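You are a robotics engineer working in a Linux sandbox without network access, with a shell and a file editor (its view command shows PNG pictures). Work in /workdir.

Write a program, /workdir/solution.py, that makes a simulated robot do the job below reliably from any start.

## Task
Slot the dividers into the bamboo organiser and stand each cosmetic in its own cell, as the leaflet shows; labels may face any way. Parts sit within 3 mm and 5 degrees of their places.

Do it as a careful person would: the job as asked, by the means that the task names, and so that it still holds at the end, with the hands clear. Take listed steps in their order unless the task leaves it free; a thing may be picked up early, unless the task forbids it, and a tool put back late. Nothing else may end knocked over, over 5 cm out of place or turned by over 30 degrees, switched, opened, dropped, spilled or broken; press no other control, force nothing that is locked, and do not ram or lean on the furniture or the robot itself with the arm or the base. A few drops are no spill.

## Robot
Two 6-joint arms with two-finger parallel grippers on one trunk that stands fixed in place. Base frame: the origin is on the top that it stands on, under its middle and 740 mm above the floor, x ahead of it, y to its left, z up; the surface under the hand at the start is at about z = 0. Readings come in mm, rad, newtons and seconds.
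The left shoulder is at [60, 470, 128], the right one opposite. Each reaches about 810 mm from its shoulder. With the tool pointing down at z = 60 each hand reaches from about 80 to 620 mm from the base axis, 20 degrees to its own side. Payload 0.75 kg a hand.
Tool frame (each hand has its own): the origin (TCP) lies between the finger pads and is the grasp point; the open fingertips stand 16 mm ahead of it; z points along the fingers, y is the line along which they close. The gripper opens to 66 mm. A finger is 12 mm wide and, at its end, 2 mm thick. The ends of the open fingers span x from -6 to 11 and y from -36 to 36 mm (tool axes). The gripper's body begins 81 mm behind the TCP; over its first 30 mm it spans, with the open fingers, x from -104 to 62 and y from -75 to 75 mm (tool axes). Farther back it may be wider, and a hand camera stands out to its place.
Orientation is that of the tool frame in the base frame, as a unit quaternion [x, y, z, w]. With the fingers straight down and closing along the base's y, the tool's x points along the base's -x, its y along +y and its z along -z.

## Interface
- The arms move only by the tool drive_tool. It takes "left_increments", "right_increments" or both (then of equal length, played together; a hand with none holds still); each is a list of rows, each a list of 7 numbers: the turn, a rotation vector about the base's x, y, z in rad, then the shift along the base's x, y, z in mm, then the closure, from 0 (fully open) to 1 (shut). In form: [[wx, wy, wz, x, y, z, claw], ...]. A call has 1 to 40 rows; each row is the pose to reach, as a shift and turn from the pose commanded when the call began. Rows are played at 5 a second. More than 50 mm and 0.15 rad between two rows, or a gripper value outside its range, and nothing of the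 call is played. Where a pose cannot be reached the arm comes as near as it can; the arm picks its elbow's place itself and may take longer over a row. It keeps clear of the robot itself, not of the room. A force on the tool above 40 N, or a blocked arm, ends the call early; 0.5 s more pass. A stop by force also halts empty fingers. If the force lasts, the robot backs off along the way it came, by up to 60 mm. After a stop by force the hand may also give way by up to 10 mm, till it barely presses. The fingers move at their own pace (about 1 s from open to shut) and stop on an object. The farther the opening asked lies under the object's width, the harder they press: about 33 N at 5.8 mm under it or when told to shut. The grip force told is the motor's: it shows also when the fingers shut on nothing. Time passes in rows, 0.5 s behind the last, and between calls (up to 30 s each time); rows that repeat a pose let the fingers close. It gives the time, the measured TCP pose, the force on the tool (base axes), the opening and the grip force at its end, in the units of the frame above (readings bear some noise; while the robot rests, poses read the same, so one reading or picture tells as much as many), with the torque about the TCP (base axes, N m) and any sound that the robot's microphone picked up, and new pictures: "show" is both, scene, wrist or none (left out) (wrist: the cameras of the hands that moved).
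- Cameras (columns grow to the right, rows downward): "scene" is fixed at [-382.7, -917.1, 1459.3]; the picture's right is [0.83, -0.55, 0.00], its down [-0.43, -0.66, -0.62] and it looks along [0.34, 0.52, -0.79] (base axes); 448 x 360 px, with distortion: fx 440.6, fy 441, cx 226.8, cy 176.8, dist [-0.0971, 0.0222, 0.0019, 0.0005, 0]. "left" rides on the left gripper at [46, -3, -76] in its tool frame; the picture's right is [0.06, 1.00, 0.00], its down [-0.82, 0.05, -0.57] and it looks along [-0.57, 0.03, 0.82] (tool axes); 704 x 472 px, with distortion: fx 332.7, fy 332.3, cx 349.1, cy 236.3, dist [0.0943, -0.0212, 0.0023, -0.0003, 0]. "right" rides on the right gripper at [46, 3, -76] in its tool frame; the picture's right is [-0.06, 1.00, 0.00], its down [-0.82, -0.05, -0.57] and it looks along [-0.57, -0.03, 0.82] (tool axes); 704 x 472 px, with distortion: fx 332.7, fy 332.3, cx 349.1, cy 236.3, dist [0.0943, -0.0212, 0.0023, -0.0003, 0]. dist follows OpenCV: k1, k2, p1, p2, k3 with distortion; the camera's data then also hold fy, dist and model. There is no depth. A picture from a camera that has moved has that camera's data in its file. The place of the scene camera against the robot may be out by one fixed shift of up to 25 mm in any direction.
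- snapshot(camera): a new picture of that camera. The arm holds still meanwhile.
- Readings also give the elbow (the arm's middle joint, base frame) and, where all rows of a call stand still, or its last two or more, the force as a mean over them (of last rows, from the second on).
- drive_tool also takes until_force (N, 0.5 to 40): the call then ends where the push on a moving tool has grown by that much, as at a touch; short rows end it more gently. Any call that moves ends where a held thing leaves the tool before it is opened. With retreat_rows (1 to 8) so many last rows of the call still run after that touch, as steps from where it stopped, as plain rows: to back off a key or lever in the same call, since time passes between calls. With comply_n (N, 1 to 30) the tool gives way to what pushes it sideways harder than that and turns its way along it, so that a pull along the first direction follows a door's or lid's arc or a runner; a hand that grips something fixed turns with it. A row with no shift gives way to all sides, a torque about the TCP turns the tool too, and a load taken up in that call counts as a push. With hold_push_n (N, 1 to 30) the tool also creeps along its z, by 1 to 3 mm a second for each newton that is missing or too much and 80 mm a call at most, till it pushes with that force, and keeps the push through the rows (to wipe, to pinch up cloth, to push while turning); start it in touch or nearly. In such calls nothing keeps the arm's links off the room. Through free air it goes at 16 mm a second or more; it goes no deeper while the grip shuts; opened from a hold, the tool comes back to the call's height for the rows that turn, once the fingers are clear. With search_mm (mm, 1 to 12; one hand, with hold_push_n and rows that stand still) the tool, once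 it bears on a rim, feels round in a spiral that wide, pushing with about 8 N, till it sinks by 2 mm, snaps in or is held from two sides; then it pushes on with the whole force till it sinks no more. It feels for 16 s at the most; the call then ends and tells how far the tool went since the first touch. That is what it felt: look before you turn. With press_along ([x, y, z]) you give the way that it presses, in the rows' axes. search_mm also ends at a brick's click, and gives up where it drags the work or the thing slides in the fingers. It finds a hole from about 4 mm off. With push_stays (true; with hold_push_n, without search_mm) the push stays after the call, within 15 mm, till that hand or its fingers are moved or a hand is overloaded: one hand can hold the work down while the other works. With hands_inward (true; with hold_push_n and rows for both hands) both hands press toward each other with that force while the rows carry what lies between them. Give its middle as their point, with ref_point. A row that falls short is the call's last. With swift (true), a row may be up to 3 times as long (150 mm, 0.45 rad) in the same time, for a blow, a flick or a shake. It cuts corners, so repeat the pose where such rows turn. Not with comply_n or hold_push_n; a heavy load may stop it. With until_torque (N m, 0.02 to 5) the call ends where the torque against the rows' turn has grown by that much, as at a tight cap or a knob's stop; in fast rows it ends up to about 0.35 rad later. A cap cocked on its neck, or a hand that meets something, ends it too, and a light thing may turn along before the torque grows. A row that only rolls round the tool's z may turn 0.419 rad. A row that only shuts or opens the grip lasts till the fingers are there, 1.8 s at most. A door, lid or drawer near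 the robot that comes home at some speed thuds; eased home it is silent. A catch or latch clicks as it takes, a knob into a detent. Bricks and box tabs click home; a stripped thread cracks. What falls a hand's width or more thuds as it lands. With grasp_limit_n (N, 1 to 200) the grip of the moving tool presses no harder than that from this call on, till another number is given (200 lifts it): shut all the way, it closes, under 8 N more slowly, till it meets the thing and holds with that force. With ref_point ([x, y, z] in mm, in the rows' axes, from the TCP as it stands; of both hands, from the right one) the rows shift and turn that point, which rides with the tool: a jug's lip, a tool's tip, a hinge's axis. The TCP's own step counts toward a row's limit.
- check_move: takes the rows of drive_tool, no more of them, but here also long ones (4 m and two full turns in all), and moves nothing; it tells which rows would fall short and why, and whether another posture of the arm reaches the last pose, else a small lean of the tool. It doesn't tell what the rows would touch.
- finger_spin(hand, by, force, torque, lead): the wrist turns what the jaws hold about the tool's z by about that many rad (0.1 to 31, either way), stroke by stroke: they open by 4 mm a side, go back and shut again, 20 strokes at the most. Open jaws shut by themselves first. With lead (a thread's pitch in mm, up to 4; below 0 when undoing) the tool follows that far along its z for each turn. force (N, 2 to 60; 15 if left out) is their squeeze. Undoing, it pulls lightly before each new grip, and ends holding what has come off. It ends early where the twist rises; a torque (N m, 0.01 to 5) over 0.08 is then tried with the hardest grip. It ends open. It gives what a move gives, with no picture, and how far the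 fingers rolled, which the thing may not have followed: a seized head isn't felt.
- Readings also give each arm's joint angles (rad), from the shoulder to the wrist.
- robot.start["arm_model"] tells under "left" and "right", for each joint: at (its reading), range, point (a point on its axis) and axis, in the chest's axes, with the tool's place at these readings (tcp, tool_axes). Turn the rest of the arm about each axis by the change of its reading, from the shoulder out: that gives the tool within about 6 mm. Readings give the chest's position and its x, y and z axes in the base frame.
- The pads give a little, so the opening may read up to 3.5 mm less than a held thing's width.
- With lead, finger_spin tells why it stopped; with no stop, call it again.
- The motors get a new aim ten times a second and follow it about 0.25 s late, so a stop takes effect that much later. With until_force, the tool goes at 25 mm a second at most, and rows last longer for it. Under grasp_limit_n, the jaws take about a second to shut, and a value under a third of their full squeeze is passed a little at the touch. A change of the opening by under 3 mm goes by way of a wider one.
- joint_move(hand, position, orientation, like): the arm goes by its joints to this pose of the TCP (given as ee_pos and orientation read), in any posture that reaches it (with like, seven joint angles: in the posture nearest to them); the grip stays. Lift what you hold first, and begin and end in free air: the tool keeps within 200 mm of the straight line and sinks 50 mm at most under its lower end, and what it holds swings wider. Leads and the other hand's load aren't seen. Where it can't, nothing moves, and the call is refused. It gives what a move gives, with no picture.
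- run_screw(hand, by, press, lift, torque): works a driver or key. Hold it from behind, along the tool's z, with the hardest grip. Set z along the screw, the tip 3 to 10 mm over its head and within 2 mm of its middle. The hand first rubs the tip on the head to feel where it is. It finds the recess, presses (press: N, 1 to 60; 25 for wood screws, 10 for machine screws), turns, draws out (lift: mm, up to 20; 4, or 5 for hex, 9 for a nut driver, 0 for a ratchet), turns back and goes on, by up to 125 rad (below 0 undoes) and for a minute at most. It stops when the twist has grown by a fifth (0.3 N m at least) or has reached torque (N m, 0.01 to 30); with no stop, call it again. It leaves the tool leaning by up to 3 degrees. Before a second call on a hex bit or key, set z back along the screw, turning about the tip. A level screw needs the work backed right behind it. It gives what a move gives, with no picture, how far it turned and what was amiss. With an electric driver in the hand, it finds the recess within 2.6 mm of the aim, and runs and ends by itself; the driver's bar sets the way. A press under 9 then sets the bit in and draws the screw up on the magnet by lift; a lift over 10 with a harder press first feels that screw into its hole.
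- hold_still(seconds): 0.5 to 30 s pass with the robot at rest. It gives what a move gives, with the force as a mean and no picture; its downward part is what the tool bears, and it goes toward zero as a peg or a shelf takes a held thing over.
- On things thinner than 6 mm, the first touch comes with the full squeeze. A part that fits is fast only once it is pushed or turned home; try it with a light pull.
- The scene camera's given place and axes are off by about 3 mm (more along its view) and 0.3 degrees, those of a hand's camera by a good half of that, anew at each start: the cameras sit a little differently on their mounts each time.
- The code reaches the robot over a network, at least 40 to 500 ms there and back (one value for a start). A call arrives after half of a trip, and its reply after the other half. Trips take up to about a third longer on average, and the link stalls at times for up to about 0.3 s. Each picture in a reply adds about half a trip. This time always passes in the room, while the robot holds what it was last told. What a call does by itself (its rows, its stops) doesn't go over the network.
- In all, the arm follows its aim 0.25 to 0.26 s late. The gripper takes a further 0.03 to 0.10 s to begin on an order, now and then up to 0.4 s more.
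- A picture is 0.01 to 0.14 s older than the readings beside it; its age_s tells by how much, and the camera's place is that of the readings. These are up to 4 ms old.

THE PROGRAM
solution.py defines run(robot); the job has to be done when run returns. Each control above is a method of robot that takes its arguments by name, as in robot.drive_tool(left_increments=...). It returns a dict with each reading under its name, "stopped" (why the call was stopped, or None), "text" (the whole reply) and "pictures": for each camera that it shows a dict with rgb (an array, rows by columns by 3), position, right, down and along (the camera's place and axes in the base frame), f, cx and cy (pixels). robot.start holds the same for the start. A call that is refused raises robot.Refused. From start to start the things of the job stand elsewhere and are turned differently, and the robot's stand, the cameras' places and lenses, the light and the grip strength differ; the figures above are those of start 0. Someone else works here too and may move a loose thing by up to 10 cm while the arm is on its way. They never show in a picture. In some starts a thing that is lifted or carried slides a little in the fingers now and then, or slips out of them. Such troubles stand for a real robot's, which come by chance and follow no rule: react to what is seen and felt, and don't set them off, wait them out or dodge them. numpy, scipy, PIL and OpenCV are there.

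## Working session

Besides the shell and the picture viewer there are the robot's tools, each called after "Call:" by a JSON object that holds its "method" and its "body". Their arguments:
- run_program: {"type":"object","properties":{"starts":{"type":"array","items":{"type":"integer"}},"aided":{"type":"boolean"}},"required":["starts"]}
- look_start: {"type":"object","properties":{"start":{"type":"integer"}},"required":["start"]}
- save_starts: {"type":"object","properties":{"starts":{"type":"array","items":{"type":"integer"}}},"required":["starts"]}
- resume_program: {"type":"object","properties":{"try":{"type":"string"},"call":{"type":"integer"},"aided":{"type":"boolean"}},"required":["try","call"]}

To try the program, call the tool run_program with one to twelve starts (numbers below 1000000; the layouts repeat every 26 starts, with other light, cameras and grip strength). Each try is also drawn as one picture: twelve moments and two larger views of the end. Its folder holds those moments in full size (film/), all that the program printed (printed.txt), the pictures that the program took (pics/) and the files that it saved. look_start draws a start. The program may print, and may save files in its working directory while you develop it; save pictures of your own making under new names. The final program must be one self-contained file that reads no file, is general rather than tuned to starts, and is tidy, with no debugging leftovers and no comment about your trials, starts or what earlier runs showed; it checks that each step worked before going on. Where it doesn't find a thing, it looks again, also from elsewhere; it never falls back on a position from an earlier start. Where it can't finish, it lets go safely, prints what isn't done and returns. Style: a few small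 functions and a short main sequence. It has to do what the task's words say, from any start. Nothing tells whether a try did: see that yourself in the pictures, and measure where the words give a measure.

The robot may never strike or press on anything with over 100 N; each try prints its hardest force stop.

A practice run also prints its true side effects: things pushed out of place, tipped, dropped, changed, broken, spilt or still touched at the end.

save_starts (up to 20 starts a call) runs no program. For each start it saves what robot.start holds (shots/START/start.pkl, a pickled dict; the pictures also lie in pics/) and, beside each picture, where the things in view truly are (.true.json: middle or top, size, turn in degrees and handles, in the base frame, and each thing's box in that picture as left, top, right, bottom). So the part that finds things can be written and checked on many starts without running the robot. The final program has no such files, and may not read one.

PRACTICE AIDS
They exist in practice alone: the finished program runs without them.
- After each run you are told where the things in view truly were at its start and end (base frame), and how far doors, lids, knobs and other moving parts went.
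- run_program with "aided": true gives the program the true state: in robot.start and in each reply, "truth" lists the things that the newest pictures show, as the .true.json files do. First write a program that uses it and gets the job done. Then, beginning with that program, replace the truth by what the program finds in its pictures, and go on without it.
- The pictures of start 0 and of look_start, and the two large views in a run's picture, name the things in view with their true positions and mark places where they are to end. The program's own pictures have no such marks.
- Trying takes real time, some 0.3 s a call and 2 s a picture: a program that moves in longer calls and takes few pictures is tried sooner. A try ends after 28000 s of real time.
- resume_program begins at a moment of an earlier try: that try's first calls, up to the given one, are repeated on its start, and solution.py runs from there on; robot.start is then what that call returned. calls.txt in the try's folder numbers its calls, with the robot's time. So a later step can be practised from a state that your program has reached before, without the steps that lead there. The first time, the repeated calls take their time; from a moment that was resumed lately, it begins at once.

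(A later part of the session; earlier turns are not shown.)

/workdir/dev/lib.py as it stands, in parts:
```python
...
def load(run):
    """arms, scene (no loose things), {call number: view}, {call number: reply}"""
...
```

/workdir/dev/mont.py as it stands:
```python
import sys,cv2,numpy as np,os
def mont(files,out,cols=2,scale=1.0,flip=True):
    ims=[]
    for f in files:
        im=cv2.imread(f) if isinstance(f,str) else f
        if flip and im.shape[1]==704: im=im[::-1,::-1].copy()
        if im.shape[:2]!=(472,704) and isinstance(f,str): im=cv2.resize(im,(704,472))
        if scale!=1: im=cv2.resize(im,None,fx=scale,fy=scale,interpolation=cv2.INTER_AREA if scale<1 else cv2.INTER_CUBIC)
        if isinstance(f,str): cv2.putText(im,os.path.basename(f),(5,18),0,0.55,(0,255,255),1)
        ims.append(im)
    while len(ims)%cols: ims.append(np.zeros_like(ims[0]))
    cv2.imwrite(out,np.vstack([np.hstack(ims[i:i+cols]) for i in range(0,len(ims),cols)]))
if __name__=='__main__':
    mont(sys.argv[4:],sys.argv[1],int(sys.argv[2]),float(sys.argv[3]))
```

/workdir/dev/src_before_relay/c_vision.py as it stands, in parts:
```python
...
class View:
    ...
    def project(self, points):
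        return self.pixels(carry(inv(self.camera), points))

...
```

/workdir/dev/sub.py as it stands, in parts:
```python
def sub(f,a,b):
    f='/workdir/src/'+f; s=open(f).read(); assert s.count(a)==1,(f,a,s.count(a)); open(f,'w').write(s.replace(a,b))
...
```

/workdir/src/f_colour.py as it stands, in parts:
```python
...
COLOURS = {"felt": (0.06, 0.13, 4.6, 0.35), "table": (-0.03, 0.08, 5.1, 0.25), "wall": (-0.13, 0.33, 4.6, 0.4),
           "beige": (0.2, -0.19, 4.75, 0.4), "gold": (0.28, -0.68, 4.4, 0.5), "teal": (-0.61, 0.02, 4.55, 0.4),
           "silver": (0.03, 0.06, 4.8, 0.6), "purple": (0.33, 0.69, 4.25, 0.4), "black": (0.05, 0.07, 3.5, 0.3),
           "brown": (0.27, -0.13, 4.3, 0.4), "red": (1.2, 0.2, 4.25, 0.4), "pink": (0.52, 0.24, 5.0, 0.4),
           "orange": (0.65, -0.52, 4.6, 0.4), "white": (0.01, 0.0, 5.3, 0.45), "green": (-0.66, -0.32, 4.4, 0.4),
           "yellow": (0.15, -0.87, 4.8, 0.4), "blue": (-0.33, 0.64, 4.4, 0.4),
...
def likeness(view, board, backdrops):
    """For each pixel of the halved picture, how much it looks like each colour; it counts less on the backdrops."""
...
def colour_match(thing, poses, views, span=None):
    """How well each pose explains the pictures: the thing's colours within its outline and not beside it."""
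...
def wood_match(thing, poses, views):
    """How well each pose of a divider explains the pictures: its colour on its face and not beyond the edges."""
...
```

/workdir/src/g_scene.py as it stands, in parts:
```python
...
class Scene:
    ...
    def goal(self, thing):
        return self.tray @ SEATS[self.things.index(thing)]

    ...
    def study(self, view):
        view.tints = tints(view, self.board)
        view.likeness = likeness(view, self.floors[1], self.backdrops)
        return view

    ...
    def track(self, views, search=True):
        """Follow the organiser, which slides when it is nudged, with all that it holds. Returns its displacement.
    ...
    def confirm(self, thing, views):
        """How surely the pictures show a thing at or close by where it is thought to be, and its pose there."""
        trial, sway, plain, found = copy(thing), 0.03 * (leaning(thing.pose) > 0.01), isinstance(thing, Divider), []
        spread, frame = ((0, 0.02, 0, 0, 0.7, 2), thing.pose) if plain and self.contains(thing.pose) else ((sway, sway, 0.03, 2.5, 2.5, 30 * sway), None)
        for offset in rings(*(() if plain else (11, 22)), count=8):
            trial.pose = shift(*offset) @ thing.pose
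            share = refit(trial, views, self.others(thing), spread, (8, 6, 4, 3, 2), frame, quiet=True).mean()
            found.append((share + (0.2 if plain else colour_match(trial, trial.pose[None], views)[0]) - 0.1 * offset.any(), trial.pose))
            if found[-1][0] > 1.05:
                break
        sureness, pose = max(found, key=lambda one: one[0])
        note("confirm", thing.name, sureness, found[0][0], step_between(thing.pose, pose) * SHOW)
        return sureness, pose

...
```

Call:
{"method": "run_program", "body": {"starts": [53,60,75,15]}}

```text
start 53: the program ran to its end; ended at 1403 s after 608 calls; force stops 0; side effects: none; picture: runs/022_start53/film.png
truly, at the start (base frame, mm): long divider middle [253.0, 263.0, 26.0], turned -90.0 degrees; long divider middle [307.0, 263.0, 26.0], turned -90.0 degrees; short divider middle [361.0, 263.0, 26.0], turned -90.0 degrees; short divider middle [415.0, 263.0, 26.0], turned -90.0 degrees; short divider middle [469.0, 263.0, 26.0], turned -90.0 degrees; primer bottle middle [152.0, -273.0, 50.0], turned -135.0 degrees; face mist middle [226.0, -32.0, 62.0], turned -153.0 degrees; lip gloss middle [397.0, -297.0, 57.0], turned -90.0 degrees; kabuki brush middle [498.0, 35.0, 54.0], turned -153.0 degrees; red lipstick middle [509.0, -296.0, 46.0], turned 127.0 degrees; orange lipstick middle [464.0, -119.0, 46.0], turned -99.0 degrees; blush stick middle [478.0, -45.0, 43.0], turned -177.0 degrees; blue nail varnish middle [224.0, -94.0, 45.0], turned 77.0 degrees; yellow nail varnish middle [163.0, -211.0, 37.0], turned -141.0 degrees; pink t-shirt middle [434.0, -506.0, 41.0], its own corners (two of the hem, then the upper outer ends) [[515.0, -510.0, 6.0],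 [429.0, -529.0, 6.0], [413.0, -424.0, 15.0], [492.0, -565.0, 10.0]], the middle of its top edge [339.0, -453.0, 6.0], 16% lying open; small washing tub middle [440.0, -502.0, 45.0], turned 90.0 degrees
truly, at the end (base frame, mm): long divider middle [362.0, 19.0, 34.0], turned 89.0 degrees; long divider middle [318.0, 20.0, 34.0], turned -91.0 degrees; short divider middle [339.0, -25.0, 34.0], turned -1.0 degrees; short divider middle [340.0, 19.0, 34.0], turned 178.0 degrees; short divider middle [341.0, 63.0, 34.0], turned 179.0 degrees; primer bottle middle [383.0, 85.0, 66.0], turned 89.0 degrees; face mist middle [384.0, 40.0, 70.0], turned -79.0 degrees; lip gloss middle [383.0, -2.0, 65.0], turned -76.0 degrees; kabuki brush middle [382.0, -48.0, 62.0], turned -169.0 degrees; red lipstick middle [340.0, 86.0, 54.0], turned 5.0 degrees; pink lipstick middle [340.0, 43.0, 54.0], turned -16.0 degrees; orange lipstick middle [339.0, -1.0, 54.0], turned -100.0 degrees; blush stick middle [338.0, -45.0, 51.0], turned 137.0 degrees; blue nail varnish middle [297.0, 87.0, 53.0], turned 152.0 degrees; green nail varnish middle [296.0, 42.0, 53.0], turned 56.0 degrees; yellow nail varnish middle [294.0, -2.0, 53.0], turned -143.0 degrees
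Done.
calls 608 pics 146 cpu 119 real 2062

start 60: the program ran to its end; ended at 1477 s after 597 calls; force stops 0; side effects: none; picture: runs/022_start60/film.png
truly, at the start (base frame, mm): long divider middle [203.0, 213.0, 26.0], turned -90.0 degrees; long divider middle [257.0, 213.0, 26.0], turned -90.0 degrees; short divider middle [311.0, 213.0, 26.0], turned -90.0 degrees; short divider middle [365.0, 213.0, 26.0], turned -90.0 degrees; short divider middle [419.0, 213.0, 26.0], turned -90.0 degrees; primer bottle middle [335.0, -394.0, 58.0], turned -162.0 degrees; face mist middle [433.0, 95.0, 62.0], turned 92.0 degrees; lip gloss middle [347.0, -347.0, 57.0], turned -90.0 degrees; kabuki brush middle [151.0, -369.0, 46.0], turned -50.0 degrees; red lipstick middle [243.0, -153.0, 46.0], turned 9.0 degrees; pink lipstick middle [350.0, -177.0, 46.0], turned 179.0 degrees; orange lipstick middle [146.0, -179.0, 38.0], turned 92.0 degrees; blush stick middle [406.0, -53.0, 43.0], turned -176.0 degrees; blue nail varnish middle [405.0, -318.0, 45.0], turned -94.0 degrees; green nail varnish middle [87.0, -28.0, 37.0], turned 75.0 degrees; yellow nail varnish middle [124.0, -108.0, 37.0], turned -128.0 degrees
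truly, at the end (base frame, mm): long divider middle [318.0, -30.0, 34.0], turned 90.0 degrees; long divider middle [275.0, -30.0, 34.0], turned 90.0 degrees; short divider middle [297.0, -30.0, 34.0], turned 0.0 degrees; short divider middle [296.0, -74.0, 34.0], turned 179.0 degrees; short divider middle [297.0, 13.0, 34.0], turned 0.0 degrees; primer bottle middle [340.0, 36.0, 66.0], turned 18.0 degrees; face mist middle [341.0, -9.0, 70.0], turned 152.0 degrees; lip gloss middle [340.0, -51.0, 65.0], turned -13.0 degrees; kabuki brush middle [340.0, -95.0, 62.0], turned -21.0 degrees; red lipstick middle [296.0, 35.0, 54.0], turned -97.0 degrees; pink lipstick middle [295.0, -9.0, 54.0], turned 145.0 degrees; orange lipstick middle [295.0, -51.0, 54.0], turned -178.0 degrees; blush stick middle [295.0, -96.0, 51.0], turned 74.0 degrees; blue nail varnish middle [252.0, 35.0, 53.0], turned -95.0 degrees; green nail varnish middle [252.0, -7.0, 53.0], turned 0.0 degrees; yellow nail varnish middle [251.0, -50.0, 53.0], turned -109.0 degrees
Done.
calls 597 pics 150 cpu 143 real 2153

start 75: the program ran to its end; ended at 1130 s after 486 calls; force stops 0; side effects: none; picture: runs/022_start75/film.png
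truly, at the start (base frame, mm): long divider middle [203.0, 263.0, 26.0], turned -90.0 degrees; long divider middle [257.0, 263.0, 26.0], turned -90.0 degrees; short divider middle [311.0, 263.0, 26.0], turned -90.0 degrees; short divider middle [365.0, 263.0, 26.0], turned -90.0 degrees; short divider middle [419.0, 263.0, 26.0], turned -90.0 degrees; primer bottle middle [82.0, -354.0, 50.0], turned -105.0 degrees; face mist middle [254.0, -117.0, 62.0], turned -160.0 degrees; lip gloss middle [347.0, -297.0, 57.0], turned -90.0 degrees; kabuki brush middle [380.0, -183.0, 54.0], turned 77.0 degrees; red lipstick middle [150.0, -300.0, 38.0], turned -38.0 degrees; pink lipstick middle [124.0, -247.0, 11.0], turned 91.0 degrees; orange lipstick middle [208.0, -331.0, 46.0], turned -116.0 degrees; blush stick middle [90.0, -85.0, 35.0], turned -51.0 degrees; blue nail varnish middle [403.0, -290.0, 45.0], turned -150.0 degrees; green nail varnish middle [249.0, -168.0, 45.0], turned -12.0 degrees; yellow nail varnish middle [108.0, -60.0, 14.0], turned -96.0 degrees
truly, at the end (base frame, mm): long divider middle [317.0, 20.0, 34.0], turned 90.0 degrees; long divider middle [273.0, 20.0, 34.0], turned -90.0 degrees; short divider middle [295.0, -24.0, 34.0], turned 0.0 degrees; short divider middle [295.0, 21.0, 34.0], turned 180.0 degrees; short divider middle [295.0, 64.0, 34.0], turned 0.0 degrees; primer bottle middle [337.0, 87.0, 66.0], turned 105.0 degrees; face mist middle [338.0, 43.0, 70.0], turned -114.0 degrees; lip gloss middle [339.0, -2.0, 65.0], turned -180.0 degrees; kabuki brush middle [339.0, -45.0, 62.0], turned 152.0 degrees; red lipstick middle [297.0, 86.0, 54.0], turned -175.0 degrees; pink lipstick middle [296.0, 42.0, 54.0], turned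 -15.0 degrees; orange lipstick middle [295.0, -1.0, 54.0], turned -161.0 degrees; blush stick middle [295.0, -45.0, 51.0], turned -110.0 degrees; blue nail varnish middle [251.0, 86.0, 53.0], turned 135.0 degrees; green nail varnish middle [252.0, 41.0, 53.0], turned 3.0 degrees; yellow nail varnish middle [252.0, -2.0, 53.0], turned 144.0 degrees
Done.
calls 486 pics 127 cpu 123 real 1649

start 15: the program ran to its end; ended at 1919 s after 819 calls; force stops 0; side effects: none; picture: runs/022_start15/film.png
truly, at the start (base frame, mm): long divider middle [253.0, 263.0, 26.0], turned -90.0 degrees; long divider middle [307.0, 263.0, 26.0], turned -90.0 degrees; short divider middle [361.0, 263.0, 26.0], turned -90.0 degrees; short divider middle [415.0, 263.0, 26.0], turned -90.0 degrees; short divider middle [469.0, 263.0, 26.0], turned -90.0 degrees; primer bottle middle [386.0, -219.0, 58.0], turned -46.0 degrees; face mist middle [488.0, -94.0, 62.0], turned -140.0 degrees; lip gloss middle [397.0, -297.0, 57.0], turned -90.0 degrees; kabuki brush middle [489.0, 162.0, 54.0], turned 157.0 degrees; red lipstick middle [121.0, -271.0, 38.0], turned 111.0 degrees; pink lipstick middle [174.0, 77.0, 11.0], turned 90.0 degrees; blush stick middle [276.0, -387.0, 14.0], turned 179.0 degrees; blue nail varnish middle [571.0, -283.0, 37.0], turned -141.0 degrees; green nail varnish middle [227.0, -20.0, 45.0], turned -101.0 degrees; yellow nail varnish middle [492.0, -326.0, 45.0], turned 20.0 degrees; bamboo organiser middle [345.0, 18.0, 28.0], turned -90.0 degrees
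truly, at the end (base frame, mm): long divider middle [368.0, 20.0, 34.0], turned -90.0 degrees; long divider middle [324.0, 20.0, 34.0], turned -89.0 degrees; short divider middle [347.0, -25.0, 34.0], turned 0.0 degrees; short divider middle [346.0, 19.0, 34.0], turned 1.0 degrees; short divider middle [346.0, 63.0, 34.0], turned 0.0 degrees; primer bottle middle [388.0, 87.0, 66.0], turned 119.0 degrees; face mist middle [390.0, 44.0, 70.0], turned -93.0 degrees; lip gloss middle [391.0, -1.0, 65.0], turned -97.0 degrees; kabuki brush middle [390.0, -44.0, 62.0], turned 173.0 degrees; red lipstick middle [346.0, 86.0, 54.0], turned -67.0 degrees; pink lipstick middle [347.0, 42.0, 54.0], turned 55.0 degrees; orange lipstick middle [345.0, -2.0, 54.0], turned 164.0 degrees; blush stick middle [346.0, -46.0, 51.0], turned 74.0 degrees; blue nail varnish middle [302.0, 87.0, 53.0], turned 162.0 degrees; green nail varnish middle [302.0, 41.0, 53.0], turned -35.0 degrees; yellow nail varnish middle [302.0, -1.0, 53.0], turned 167.0 degrees
Trouble: the right arm stopped short (stopped in row 10 (right hand): the held thing left the tool; the commanded pose is now the measured one)
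Trouble: the right arm stopped short (stopped in row 10 (right hand): the held thing left the tool; the commanded pose is now the measured one)
Done.
calls 819 pics 216 cpu 221 real 2793
```

```bash
cd /workdir; grep -nE "MOVE|TROUBLE|gone|missing|fallen|PLACED|BLOCKED|offsets|worst" runs/022_start15/notes.txt | cut -c1-220
```

```text
85:[36] missing []
86:[36] MOVE long divider [('left', 4)] 39.22 [255.61 262.61   8.  ] [368.61  17.14  16.  ] [0. 0. 0.]
114:[69] PLACED long divider True [0.18 0.   0.   0.61 0.   0.5 ]
115:[69] MOVE long divider [('left', 4)] 39.22 [309.52 262.48   8.  ] [324.06  20.86  16.  ] [0. 0. 0.]
142:[99] PLACED long divider True [0.07 0.   0.   0.34 0.   0.43]
143:[99] MOVE short divider [('left', 4)] 33.69 [363.55 262.38   8.  ] [346.02 -22.69  16.  ] [0. 0. 0.]
169:[125] BLOCKED
185:[141] BLOCKED
207:[173] PLACED short divider True [-0.    0.22  0.    0.   -0.51 -0.29]
208:[173] MOVE short divider [('left', 4)] 34.39 [417.71 262.34   8.  ] [346.87  20.3   16.  ] [0. 0. 0.]
235:[202] PLACED short divider True [-0.    0.27  0.    0.   -0.77 -0.28]
236:[202] MOVE short divider [('left', 4)] 34.39 [471.82 261.53   8.  ] [346.81  64.14  16.  ] [0. 0. 0.]
263:[233] PLACED short divider True [-0.    0.25  0.   -0.    0.4  -1.01]
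264:[233] MOVE primer [('right', 25)] 35.85 [ 386.69 -220.1     8.  ] [390.79  85.93  16.  ] [ 0. 30. 30.]
283:[257] PLACED primer True [-0.   -0.    0.   -0.56  0.15 -0.  ]
284:[257] MOVE face mist [('right', 20)] 38.74 [489.21 -95.48   8.  ] [391.15  42.36  16.  ] [ 0. 20. 20.]
303:[279] PLACED face mist True [ 0.    0.   -0.    0.29  0.33  0.  ]
304:[279] MOVE lip gloss [('right', 21)] 40.53 [ 397.39 -298.3     8.  ] [391.71  -1.69  16.  ] [ 0. 10. 10.]
323:[302] PLACED lip gloss True [ 0.    0.   -0.    0.76  0.44  0.  ]
324:[302] MOVE kabuki brush [('left', 34)] 38.27 [491.48 160.82   8.  ] [392.19 -45.92  16.  ] [ 0. 20. 20.]
343:[326] PLACED kabuki brush True [ 0.   -0.   -0.   -1.01 -2.75  0.  ]
344:[326] MOVE kabuki brush [('right', 34)] 42.49 [390.57 -48.72  16.  ] [391.58 -45.97  16.  ] [0. 0. 0.]
363:[347] PLACED kabuki brush True [ 0.    0.    0.   -1.86  0.74  0.  ]
364:[347] MOVE kabuki brush [('right', 34)] 42.49 [389.63 -45.53  16.  ] [391.49 -46.26  16.  ] [0. 0. 0.]
381:[366] PLACED kabuki brush True [ 0.   -0.   -0.   -0.15  0.47  0.  ]
382:[366] MOVE red lipstick [('right', 21)] 34.86 [ 120.6  -271.47   -0.  ] [346.4   85.52  16.  ] [ 0. 30. 30.]
401:[391] PLACED red lipstick True [ 0.    0.    0.    0.07 -0.31  0.  ]
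402:[391] MOVE pink lipstick [('left', 21)] 40.58 [213.4   77.18  12.24] [123.27  13.27  10.8 ] [91.03  8.99 10.  ]
417:[414] PLACED pink lipstick True [-0.64  0.63 -0.15  0.62  0.55  0.41]
418:[414] MOVE pink lipstick [('left', 21)] 27.81 [124.55  13.82  11.21] [140.  30.   0.] [90.89 30.89 60.  ]
431:[434] PLACED pink lipstick True [ 0.    0.    0.02 -0.04 -1.55  0.  ]
432:[434] MOVE pink lipstick [('left', 21)] 35.66 [140.29  28.41  -0.  ] [348.43  42.22  16.  ] [ 0. 20. 20.]
450:[460] PLACED pink lipstick True [ 0.    0.   -0.    2.66 -0.65  0.  ]
451:[460] MOVE pink lipstick [('left', 21)] 33.22 [349.99  41.39  16.  ] [347.33  42.04  16.  ] [ 0. 10. 10.]
470:[478] PLACED pink lipstick True [-0.    0.   -0.    1.98 -0.57  0.  ]
471:[478] MOVE orange lipstick [('left', 21)] 29.64 [213.48 137.16  11.95] [347.32  -2.19  16.  ] [90.91 50.91 40.  ]
490:[499] PLACED orange lipstick True [-0.    0.   -0.    1.63 -1.21  0.  ]
491:[499] MOVE orange lipstick [('right', 21)] 33.85 [349.31  -3.32  16.  ] [347.69  -2.11  16.  ] [ 0. 20. 20.]
510:[524] PLACED orange lipstick True [ 0.    0.    0.   -0.54 -0.38  0.  ]
511:[524] MOVE blush stick [('right', 28)] 36.24 [ 276.3  -352.99   14.83] [ 275.2 -210.    22.4] [90.2  20.03 20.  ]
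525:[541] PLACED blush stick True [ 0.   -0.26  0.12 -0.05  1.39  0.78]
526:[541] MOVE blush stick [('right', 28)] 30.52 [ 275.57 -208.48   23.18] [ 300. -160.    8.] [89.74 39.74 50.  ]
543:[560] PLACED blush stick True [ 0.   -0.    0.02 -1.6  -0.64  0.  ]
544:[560] MOVE blush stick [('right', 28)] 32.00 [ 298.94 -161.46    8.  ] [348.78 -46.87  16.  ] [ 0. 20. 20.]
563:[579] PLACED blush stick True [-0.   -0.   -0.    0.16 -0.21  0.  ]
564:[579] MOVE blue nail varnish [('right', 17)] 37.01 [ 571.38 -284.66    0.  ] [302.88  85.54  16.  ] [ 0. 20. 20.]
569:[586] TROUBLE the right arm stopped short (stopped in row 10 (right hand): the held thing left the tool; the commanded pose is now the measured one)
582:[626] gone ['blue nail varnish']
665:[626] missing []
666:[626] offsets [ 0.43  0.78  0.98 -0.22  0.51 -0.49  1.42 -0.97 -0.37 -0.78 -0.78  0.53  0.1   0.8   0.17  0.13]
667:[626] MOVE blue nail varnish [('right', 17)] 28.23 [ 574.55 -262.58   15.72] [103.98 -13.98  14.3 ] [91.61 19.78 24.81]
681:[646] PLACED blue nail varnish True [ 0.73  0.73  0.47 -0.84 -4.66  0.41]
682:[646] MOVE blue nail varnish [('right', 17)] 28.47 [101.65 -18.68  14.71] [301.35  85.53  16.  ] [91.03 43.26 50.  ]
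700:[664] PLACED blue nail varnish True [ 0.    0.   -0.    1.12  1.3   0.  ]
701:[664] MOVE green nail varnish [('left', 17)] 39.05 [228.55 -20.47   8.  ] [303.49  41.32  16.  ] [ 0. 10. 10.]
716:[682] BLOCKED
728:[693] PLACED green nail varnish True [ 0.    0.   -0.    0.62 -0.65  0.  ]
729:[693] MOVE yellow nail varnish [('right', 17)] 36.79 [ 492.35 -327.75    8.  ] [303.35  -2.56  16.  ] [ 0. 20. 20.]
734:[703] TROUBLE the right arm stopped short (stopped in row 10 (right hand): the held thing left the tool; the commanded pose is now the measured one)
747:[743] gone ['yellow nail varnish']
762:[743] missing []
763:[743] offsets [ 0.49  0.79  1.21 -0.31  0.74 -0.38  1.54 -0.76 -0.27 -0.86  0.5  -0.81 -0.7   0.58  0.13  0.78  0.09  0.05  0.92  1.16]
764:[743] MOVE yellow nail varnish [('right', 28)] 31.54 [ 487.39 -347.51   25.41] [ 403.2 -260.    22.3] [104.32   5.69  20.  ]
778:[760] PLACED yellow nail varnish True [ 0.    1.59 -1.27 -0.32  0.69  1.73]
779:[760] MOVE yellow nail varnish [('right', 17)] 25.92 [ 402.98 -259.22   24.03] [303.77  -2.56  16.  ] [91.59 31.59 60.  ]
798:[779] PLACED yellow nail varnish True [ 0.    0.    0.   -0.15  0.66  0.  ]
813:[819] gone []
814:[819] missing []
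815:[819] offsets [ 0.43  0.83  1.02 -0.38  0.62 -0.32  1.55 -0.89 -0.3  -0.82  0.52 -0.79 -0.76  0.62 -0.02  0.85  0.15  0.08  0.94  1.19 -0.08  0.43]
816:[819] worst 1.79
```

```bash
cd /workdir; for n in 100 101 102 103 104 105 106 107; do echo == $n; grep -E "DROPPED|confirm .* divider|gone|fallen|missing" runs/021_start$n/notes.txt | cut -c1-150 | awk '/confirm/{printf "%s %s:%s ",$1,substr($3,1,1),$5; next}{print ""; print}' ; echo; done 2>&1 | cut -c1-330 | head -120
```

```text
== 100

[36] missing []
[39] l:1.05 [100] l:0.88 [103] l:1.10 [136] l:0.92 [139] s:1.05 [167] s:0.75 [170] s:0.95 
[177] DROPPED {'k': 4, 'frac': 0.13998511695013421, 'n': 4} [487.66 312.09 155.92]
[218] s:0.78 
[218] gone ['short divider', 'short divider']

[218] fallen short divider [0.69 0.66 0.7  0.68 0.71 0.69] [0.64] [  0.02   1.    -0.     0.26  -0.     0.97   0.97  -0.02  -0.26 530.49 309.34   7.47

[218] fallen short divider [0.51 0.68 0.71 0.68 0.72 0.69] [0.64] [  0.01   1.    -0.     0.26  -0.     0.97   0.97  -0.01  -0.26 530.49 309.37   7.45

[218] missing []
[221] s:1.06 [279] s:0.87 
== 101

[36] missing []
[39] l:1.00 [69] l:1.02 [72] l:0.95 [96] l:1.07 [100] s:1.06 
[106] DROPPED {'k': 3, 'frac': 0.5139728380610386, 'n': 3} [371.18 131.78 256.54]
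[146] s:0.90 [146] s:0.82 
[146] gone ['short divider']

[146] fallen short divider [0.77 0.84 0.76 0.84 0.75 0.82] [0.75] [  0.51   0.86  -0.     0.    -0.01  -1.    -0.86   0.51  -0.   449.96 205.9   10.32

[146] missing []
[149] s:1.11 [195] s:0.91 [195] s:0.84 
[195] gone ['short divider']

[195] fallen short divider [0.52 0.48 0.76 0.68 0.76 0.69] [0.67] [  0.98  -0.19   0.09  -0.09  -0.     1.    -0.19  -0.98  -0.02 246.16   9.16  52.32

[195] missing []
[198] s:0.99 [248] s:0.95 
== 102

[36] missing []
[39] l:0.97 [65] l:1.01 [68] l:0.88 [123] l:0.79 [127] s:1.13 [208] s:0.80 [212] s:1.15 
[220] DROPPED {'k': 4, 'frac': 0.6493326278851133, 'n': 4} [365.39  71.29 245.11]
[261] s:0.88 
[261] gone ['short divider']

[261] fallen short divider [0.39 0.39 0.37 0.35 0.36 0.33] [0.25] [  0.04   1.     0.07   0.87  -0.    -0.49  -0.48   0.08  -0.87 267.69 -13.81  48.4 

[261] missing ['short divider']

[286] fallen short divider [0.45 0.42 0.52 0.49 0.44 0.46] [0.37] [  0.     1.    -0.    -0.97   0.     0.25   0.25  -0.     0.97 464.95 260.11  25.9 

[286] missing ['short divider']
[289] s:1.15 
[487] gone ['short divider', 'short divider']

[487] fallen short divider [0.38 0.36 0.38 0.36 0.33 0.36] [0.32] [  0.97   0.15  -0.2    0.09   0.53   0.84   0.23  -0.83   0.5  325.43  93.53  73.04

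[487] fallen short divider [0.37 0.36 0.39 0.37 0.34 0.39] [0.3] [  0.96   0.14  -0.23  -0.11  -0.57  -0.82  -0.24   0.81  -0.53 330.03  93.14  70.27]

[487] missing ['short divider', 'short divider']

[512] fallen short divider [0.24 0.25 0.24 0.23 0.24 0.25] [0.31] [ -0.12   0.93  -0.34  -0.05  -0.35  -0.94  -0.99  -0.1    0.09 314.3   30.09  46.93

[512] fallen short divider [0.36 0.36 0.35 0.36 0.36 0.37] [0.27] [  0.97   0.16  -0.2   -0.09  -0.51  -0.85  -0.23   0.84  -0.48 332.37  94.77  71.95

[512] missing ['short divider', 'short divider']

== 103

[36] missing []
[39] l:1.10 [66] l:1.03 [69] l:1.05 
[76] DROPPED {'k': 2, 'frac': 0.8996967435038983, 'n': 2} [277.19  90.41 140.64]
[117] s:0.89 [117] s:0.81 [117] s:0.99 
[117] gone ['long divider']

[117] fallen long divider [0.6  0.65 0.69 0.81 0.7  0.8 ] [0.68] [  0.03   0.98  -0.2    0.01  -0.2   -0.98  -1.     0.02  -0.01 261.94  62.58  35.42]

[117] missing []
[153] s:0.92 [153] s:0.80 [153] s:0.98 [153] l:1.04 
[153] gone ['short divider']

[153] fallen short divider [0.48 0.47 0.49 0.48 0.5  0.51] [0.49] [ -0.01   1.    -0.05   0.97   0.    -0.23  -0.22  -0.06  -0.97 419.07 314.41  25.32

[153] missing ['short divider']

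[178] fallen short divider [0.63 0.59 0.63 0.58 0.64 0.59] [0.49] [ -0.     1.    -0.    -1.    -0.    -0.01  -0.01   0.     1.   419.37 314.2   25.77

[178] missing []
[181] l:0.93 [238] l:1.02 
== 104

[36] missing []
[39] l:1.06 [63] l:1.04 [66] l:1.07 [97] l:1.06 [101] s:1.15 
[108] DROPPED {'k': 3, 'frac': 0.7488542736058662, 'n': 3} [295.53   3.96 204.41]
[148] s:0.91 [148] s:0.89 
[148] gone ['short divider']

[148] fallen short divider [0.4  0.41 0.54 0.47 0.55 0.49] [0.45] [  0.     1.     0.    -0.95   0.     0.32   0.32  -0.     0.95 306.64 260.96  26.58

[148] missing []
[184] s:0.92 [184] s:0.86 [184] s:0.70 
[184] gone ['short divider']

[184] fallen short divider [0.41 0.39 0.39 0.41 0.38 0.38] [0.41] [ -0.     1.    -0.02   0.97  -0.    -0.22  -0.22  -0.02  -0.97 413.19 260.71  30.74

[184] missing ['short divider']

[209] fallen short divider [0.42 0.41 0.44 0.45 0.43 0.45] [0.48] [ -0.     1.    -0.01   1.     0.    -0.09  -0.09  -0.01  -1.   415.04 260.93  30.9 

[209] missing ['short divider']
[212] s:1.13 [246] s:0.75 [251] s:1.09 [285] s:0.98 
== 105

[36] missing []
[39] l:1.02 [65] l:1.06 [68] l:1.02 
[74] DROPPED {'k': 2, 'frac': 1.0, 'n': 2} [316.18  45.58 100.08]
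[114] s:0.88 [114] s:0.96 [114] s:0.84 
[114] gone ['long divider']

[114] fallen long divider [0.54 0.77 0.56 0.6  0.46 0.46] [0.51] [ -0.01   1.     0.    -1.    -0.01  -0.    -0.    -0.     1.   318.39  19.56  34.41]

[114] missing []
[117] s:1.15 [154] s:0.86 
== 106
```

```bash
cd /workdir; cat dev/q16.py; cat dev/w4.py; cat dev/pics.py
```

```text
from lib import *
import time
arms,S,V,R=load('016_start15'); ks=list(V)
first=[S.study(V[k]) for k in ks[:16]]; D=S.find_dividers(first); C=[Cosmetic(n) for n in COSMETICS]; print(S.find_cosmetics(C,first))
views=[S.study(V[k]) for k in ks[-16:]]; t0=time.time()
print(S.find_fallen_divider(D[0],views),time.time()-t0); print(D[0].pose)
cv2.imwrite('/workdir/v/p.png',np.hstack([drawn(views[k],[D[0]],S.others(D[0])) for k in (3,5)]))
for goal in S.tray@flat(22,0,deg(90),FLOOR),S.tray@flat(-22,0,deg(90),FLOOR):
    t0=time.time(); m=plan(S,D[0],goal); print(time.time()-t0)
    while m: print(m.score,m.arm.side,m.width,(m.grip@BITE)[:3,3],m.grip[:3,2],m.goal[:3,3],(m.goal@m.grip)[:3,2],m.arm.joints_for(m.goal@m.grip)); m=m.before
from w2 import *
def dry(n):
    arms,S,D,C=world(n); out=[]; todo=goals(S,D,C)
    for a in arms: a.q=a.joints_for(stance(390,-370*a.sign,280,0,0))
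    import lib
    exec(open('/workdir/src/i_handle.py').read(),lib.__dict__)
    class Bot: pass
    cnt={'n':0}
    def follow(self,path,*a): self.q=np.array(path[-1]); cnt['n']+=1
    lib.Arm.follow=follow
    for k,(th,goal) in enumerate(todo):
        for it in range(5):
            try: who,m=next_move(S,arms,th,goal,[t for t,_ in todo[k:] if t in C])
            except Trouble as e: out.append('FAIL '+th.name); th.pose=goal; break
            T=lib.Transfer(S,who,m); a=m.arm; fin=who is th and norm(m.goal[:3,3]-goal[:3,3])<1; tag=who.name[:4]+('' if fin else '>')+a.side[0].upper()
            try:
                q0=T.helper.q.copy(); T.make_way(); tag+='p'*bool(norm(q0-T.helper.q)>0)
                lib.travel(S,a,T.source@shift(z=-STAND_OFF),m.width+14); a.gap=m.width; a.q=a.joints_for(m.lift@T.source); q0=T.helper.q.copy(); T.bring()
                r=T.helper.tool; r=None if r[2,3]>200 else r
                tag+='-none' if r is None else ('%.0f'%(np.degrees(np.arctan2(-r[1,0],-r[0,0]))*T.helper.sign-50)).replace('-0','0')
            except Trouble as e: tag+='!!'+str(e)
            out.append(tag); a.q=a.joints_for(T.above(0)@shift(z=-STAND_OFF)); who.pose=m.goal
            if fin: break
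    print(n,cnt['n'],*out,flush=True)
for n in map(int,sys.argv[1:]): dry(n)
"""pics.py RUN cols scale call-numbers...: montage of the snapshots at/before those call numbers"""
from lib import *
from mont import mont
d=log(sys.argv[1]); ims=[]
for k in map(int,sys.argv[4:]):
    while not d['calls'][k-1][2]['pictures']: k-=1
    for p in unpack(d['calls'][k-1][2])['pictures'].values():
        im=np.uint8(255*(p['rgb'][::-1,::-1,::-1]/255)**.7).copy(); cv2.putText(im,str(k),(5,25),0,.8,(0,255,255),2); ims.append(im)
mont(ims,'/workdir/v/p.png',int(sys.argv[2]),float(sys.argv[3]),False)
```

```bash
cd /workdir; export OMP_NUM_THREADS=1 OPENBLAS_NUM_THREADS=1; cat > dev/r1.py <<'E'
from lib import *
for n,end in (100,218),(101,146),(102,261),(103,117),(104,148),(105,114):
    arms,S,V,R=load('021_start%d'%n); ks=[k for k in V if k<=end][-16:]
    views=[S.study(V[k]) for k in ks]; out=[]
    for d in S.things[:5]:
        s,p=S.confirm(d,views); out.append('%.2f/%.2f'%(s-.2,wood_match(d,p[None],views)[0]))
    print(n,*out,flush=True)
E
python dev/r1.py
```

```text
100 0.17/0.05 0.17/0.03 0.24/0.06 0.29/0.03 0.58/0.48
101 0.15/0.04 0.07/0.05 0.26/0.07 0.70/0.58 0.62/0.40
102 0.25/0.01 0.29/0.04 0.28/0.09 0.24/0.04 0.68/0.38
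103 0.19/0.08 0.10/0.07 0.69/0.54 0.61/0.44 0.79/0.48
104 0.17/0.02 0.12/0.04 0.21/0.08 0.71/0.57 0.69/0.45
105 0.20/0.01 0.16/0.05 0.68/0.57 0.76/0.42 0.64/0.29
```

```bash
cd /workdir; export OMP_NUM_THREADS=1 OPENBLAS_NUM_THREADS=1; python - <<'E'
import sys; sys.path.insert(0,'dev')
from sub import *
sub('src/g_scene.py','found.append((share + (0.2 if plain else colour_match(trial, trial.pose[None], views)[0]) - 0.1 * offset.any(), trial.pose))',
 'match = (wood_match if plain else colour_match)(trial, trial.pose[None], views)[0]\n            found.append((share + match + 0.2 * plain - 0.1 * offset.any(), trial.pose))')
E
cat dev/sub.py; cat > dev/r2.py <<'E'
from lib import *
from mont import mont
ims=[]
for n,end in (102,261),(104,148):
    arms,S,V,R=load('021_start%d'%n); ks=[k for k in V if k<=end][-16:]
    for k in ks[2],ks[6],ks[10]:
        v=S.study(V[k]); im=np.uint8(255*(v.rgb[::-1,::-1,::-1]/255)**.7).copy(); ims.append(im)
        l=cv2.resize(v.likeness[::-1,::-1,list(COLOURS).index('walnut')],im.shape[1::-1]); ims.append(np.dstack([l]*3))
mont(ims,'/workdir/v/p.png',4,.55,False)
E
python dev/r2.py
```

```text
def sub(f,a,b):
    f='/workdir/src/'+f; s=open(f).read(); assert s.count(a)==1,(f,a,s.count(a)); open(f,'w').write(s.replace(a,b))
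def between(f,a,b,new):
    f='/workdir/src/'+f; s=open(f).read(); assert s.count(a)==1,(f,a,s.count(a)); i=s.index(a); j=s.index(b,i) if b else len(s); open(f,'w').write(s[:i]+new+s[j:])Traceback (most recent call last):
  File "<stdin>", line 3, in <module>
  File "/workdir/dev/sub.py", line 2, in sub
    f='/workdir/src/'+f; s=open(f).read(); assert s.count(a)==1,(f,a,s.count(a)); open(f,'w').write(s.replace(a,b))
                           ~~~~^^^
FileNotFoundError: [Errno 2] No such file or directory: '/workdir/src/src/g_scene.py'
```

View /workdir/v/p.png

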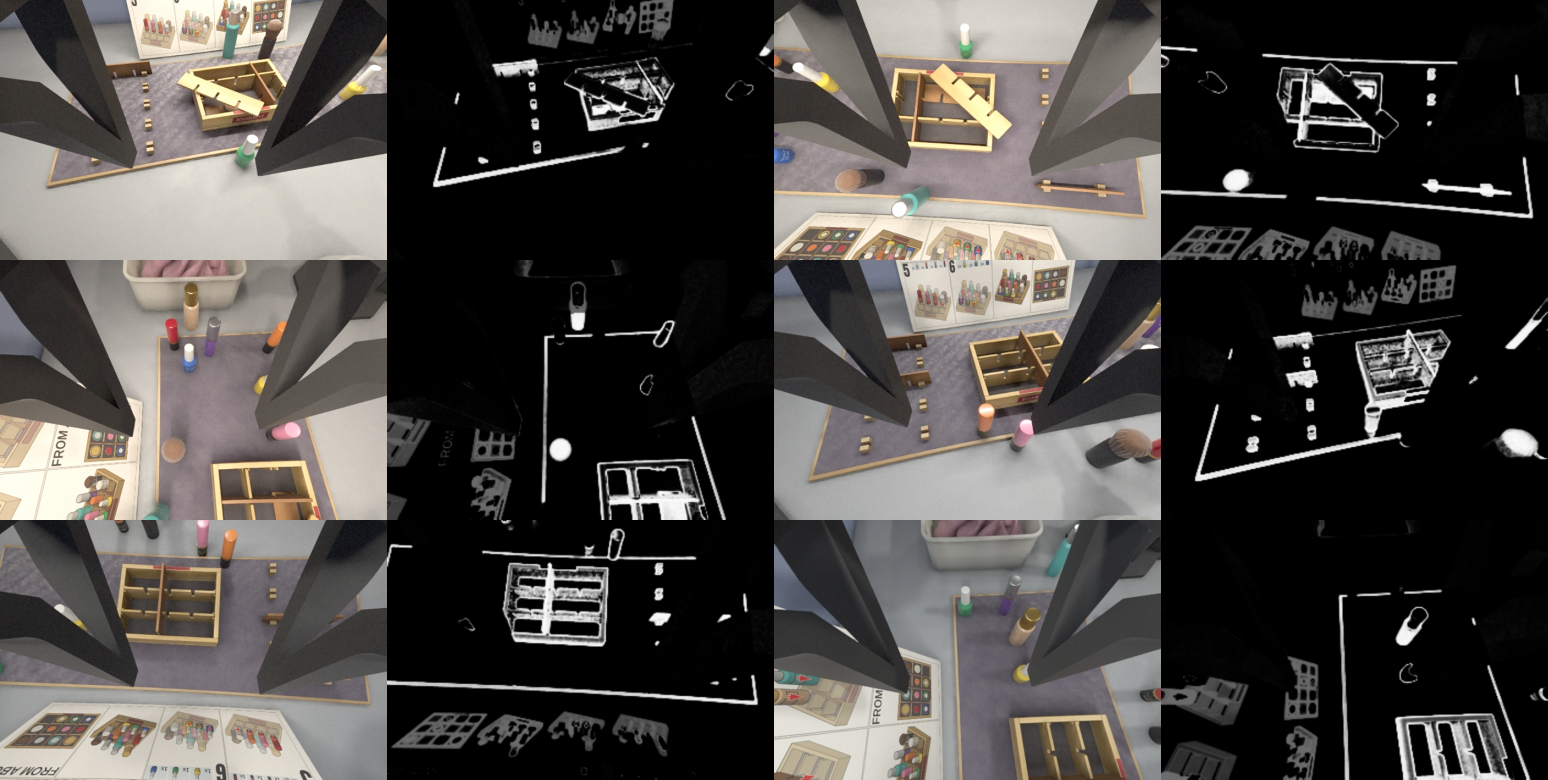

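```bash
cd /workdir; export OMP_NUM_THREADS=1 OPENBLAS_NUM_THREADS=1; python - <<'E'
import sys; sys.path.insert(0,'dev')
from sub import *
sub('g_scene.py','found.append((share + (0.2 if plain else colour_match(trial, trial.pose[None], views)[0]) - 0.1 * offset.any(), trial.pose))',
 'match = (wood_match if plain else colour_match)(trial, trial.pose[None], views)[0]\n            found.append((share + match + 0.2 * plain - 0.1 * offset.any(), trial.pose))')
E
cat > dev/r3.py <<'E'
from lib import *
def seated(run,end,nd,cos):
    arms,S,V,R=load(run); ks=[k for k in V if k<=end][-16:]
    views=[S.study(V[k]) for k in ks]; out=[]
    S.loose=[]
    for t in S.things[:nd]+S.things[5:]*cos: t.pose=S.goal(t); S.loose.append(t)
    S.track(views)
    for d in S.things[:5]:
        d.pose=S.goal(d); s,p=S.confirm(d,views); m=wood_match(d,p[None],views)[0]; out.append('%.2f/%.2f/%.1f'%(s-.2-m,m,norm((p-d.pose)[:3,3])))
    print(run,nd,*out,flush=True)
for n,end,nd in (100,218,3),(101,146,2),(102,261,3),(103,117,1),(104,148,2),(105,114,2): seated('021_start%d'%n,end,nd,0)
for n in 53,60,75,15: seated('022_start%d'%n,9999,5,1)
E
python dev/r3.py
```

```text
021_start100 3 0.73/0.32/0.5 0.79/0.40/0.4 0.66/0.02/0.7 0.24/0.28/4.0 0.27/0.17/4.3
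021_start101 2 0.63/0.43/0.5 0.65/0.44/0.3 0.26/0.17/4.1 0.22/0.16/4.2 0.21/0.15/3.9
021_start102 3 0.72/0.25/0.4 0.29/0.14/0.2 0.74/0.05/3.1 0.24/0.18/2.5 0.29/0.09/3.8
021_start103 1 0.83/0.46/0.6 0.24/0.40/3.2 0.31/0.09/3.6 0.25/0.12/4.0 0.26/0.15/4.6
021_start104 2 0.74/0.41/0.4 0.76/0.39/0.3 0.28/0.14/4.0 0.24/0.07/1.6 0.22/0.20/3.8
021_start105 2 0.83/0.47/0.7 0.77/0.51/0.4 0.22/0.16/4.8 0.26/0.17/4.0 0.27/0.18/3.6
022_start53 5 0.65/0.05/0.5 0.63/0.10/0.5 0.69/0.04/1.1 0.68/0.01/1.1 0.64/0.08/2.0
022_start60 5 0.64/0.04/0.3 0.67/0.09/0.6 0.66/0.02/0.6 0.61/0.06/1.0 0.65/0.03/1.2
022_start75 5 0.62/0.06/0.5 0.69/0.13/0.5 0.62/0.05/0.6 0.63/0.03/0.8 0.69/0.13/1.0
022_start15 5 0.68/0.05/0.4 0.69/0.11/0.4 0.67/0.06/1.2 0.66/0.02/1.2 0.59/0.10/1.8
```

```bash
cd /workdir; export OMP_NUM_THREADS=1 OPENBLAS_NUM_THREADS=1; python - <<'E'
import sys; sys.path.insert(0,'dev')
from sub import *
sub('g_scene.py','match = (wood_match if plain else colour_match)(trial, trial.pose[None], views)[0]\n            found.append((share + match + 0.2 * plain - 0.1 * offset.any(), trial.pose))',
 'sureness = 4 * share - 0.85 if plain else share + colour_match(trial, trial.pose[None], views)[0]\n            found.append((sureness - 0.1 * offset.any(), trial.pose))')
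E
cat > dev/r4.py <<'E'
from lib import *
from mont import mont
ims=[]
for n,end in (102,261),(104,148),(101,195):
    arms,S,V,R=load('021_start%d'%n); ks=[k for k in V if k<=end][-16:]
    for k in ks[2],ks[6]:
        v=S.study(V[k]); c=v.project(S.tray[None,:3,3]+(0,0,30))[0].astype(int); x0,y0=max(c[0]-150,0),max(c[1]-110,0)
        crop=lambda a:cv2.resize(np.ascontiguousarray(a[y0:y0+220,x0:x0+300][::-1,::-1]),(390,286))
        t=cv2.GaussianBlur(v.tints,(0,0),1); ang=np.degrees(np.arctan2(-t[...,1],t[...,0])); st=np.hypot(t[...,0],t[...,1])
        h=cv2.applyColorMap(np.uint8(np.clip((ang-10)/70,0,1)*255),cv2.COLORMAP_JET)*(st>.15)[...,None]
        ims+=[crop(np.uint8(255*(v.rgb[:,:,::-1]/255)**.7)),crop(np.uint8(h))]
mont(ims,'/workdir/v/p.png',4,1,False)
E
python dev/r4.py
```

```text
(no output)
```

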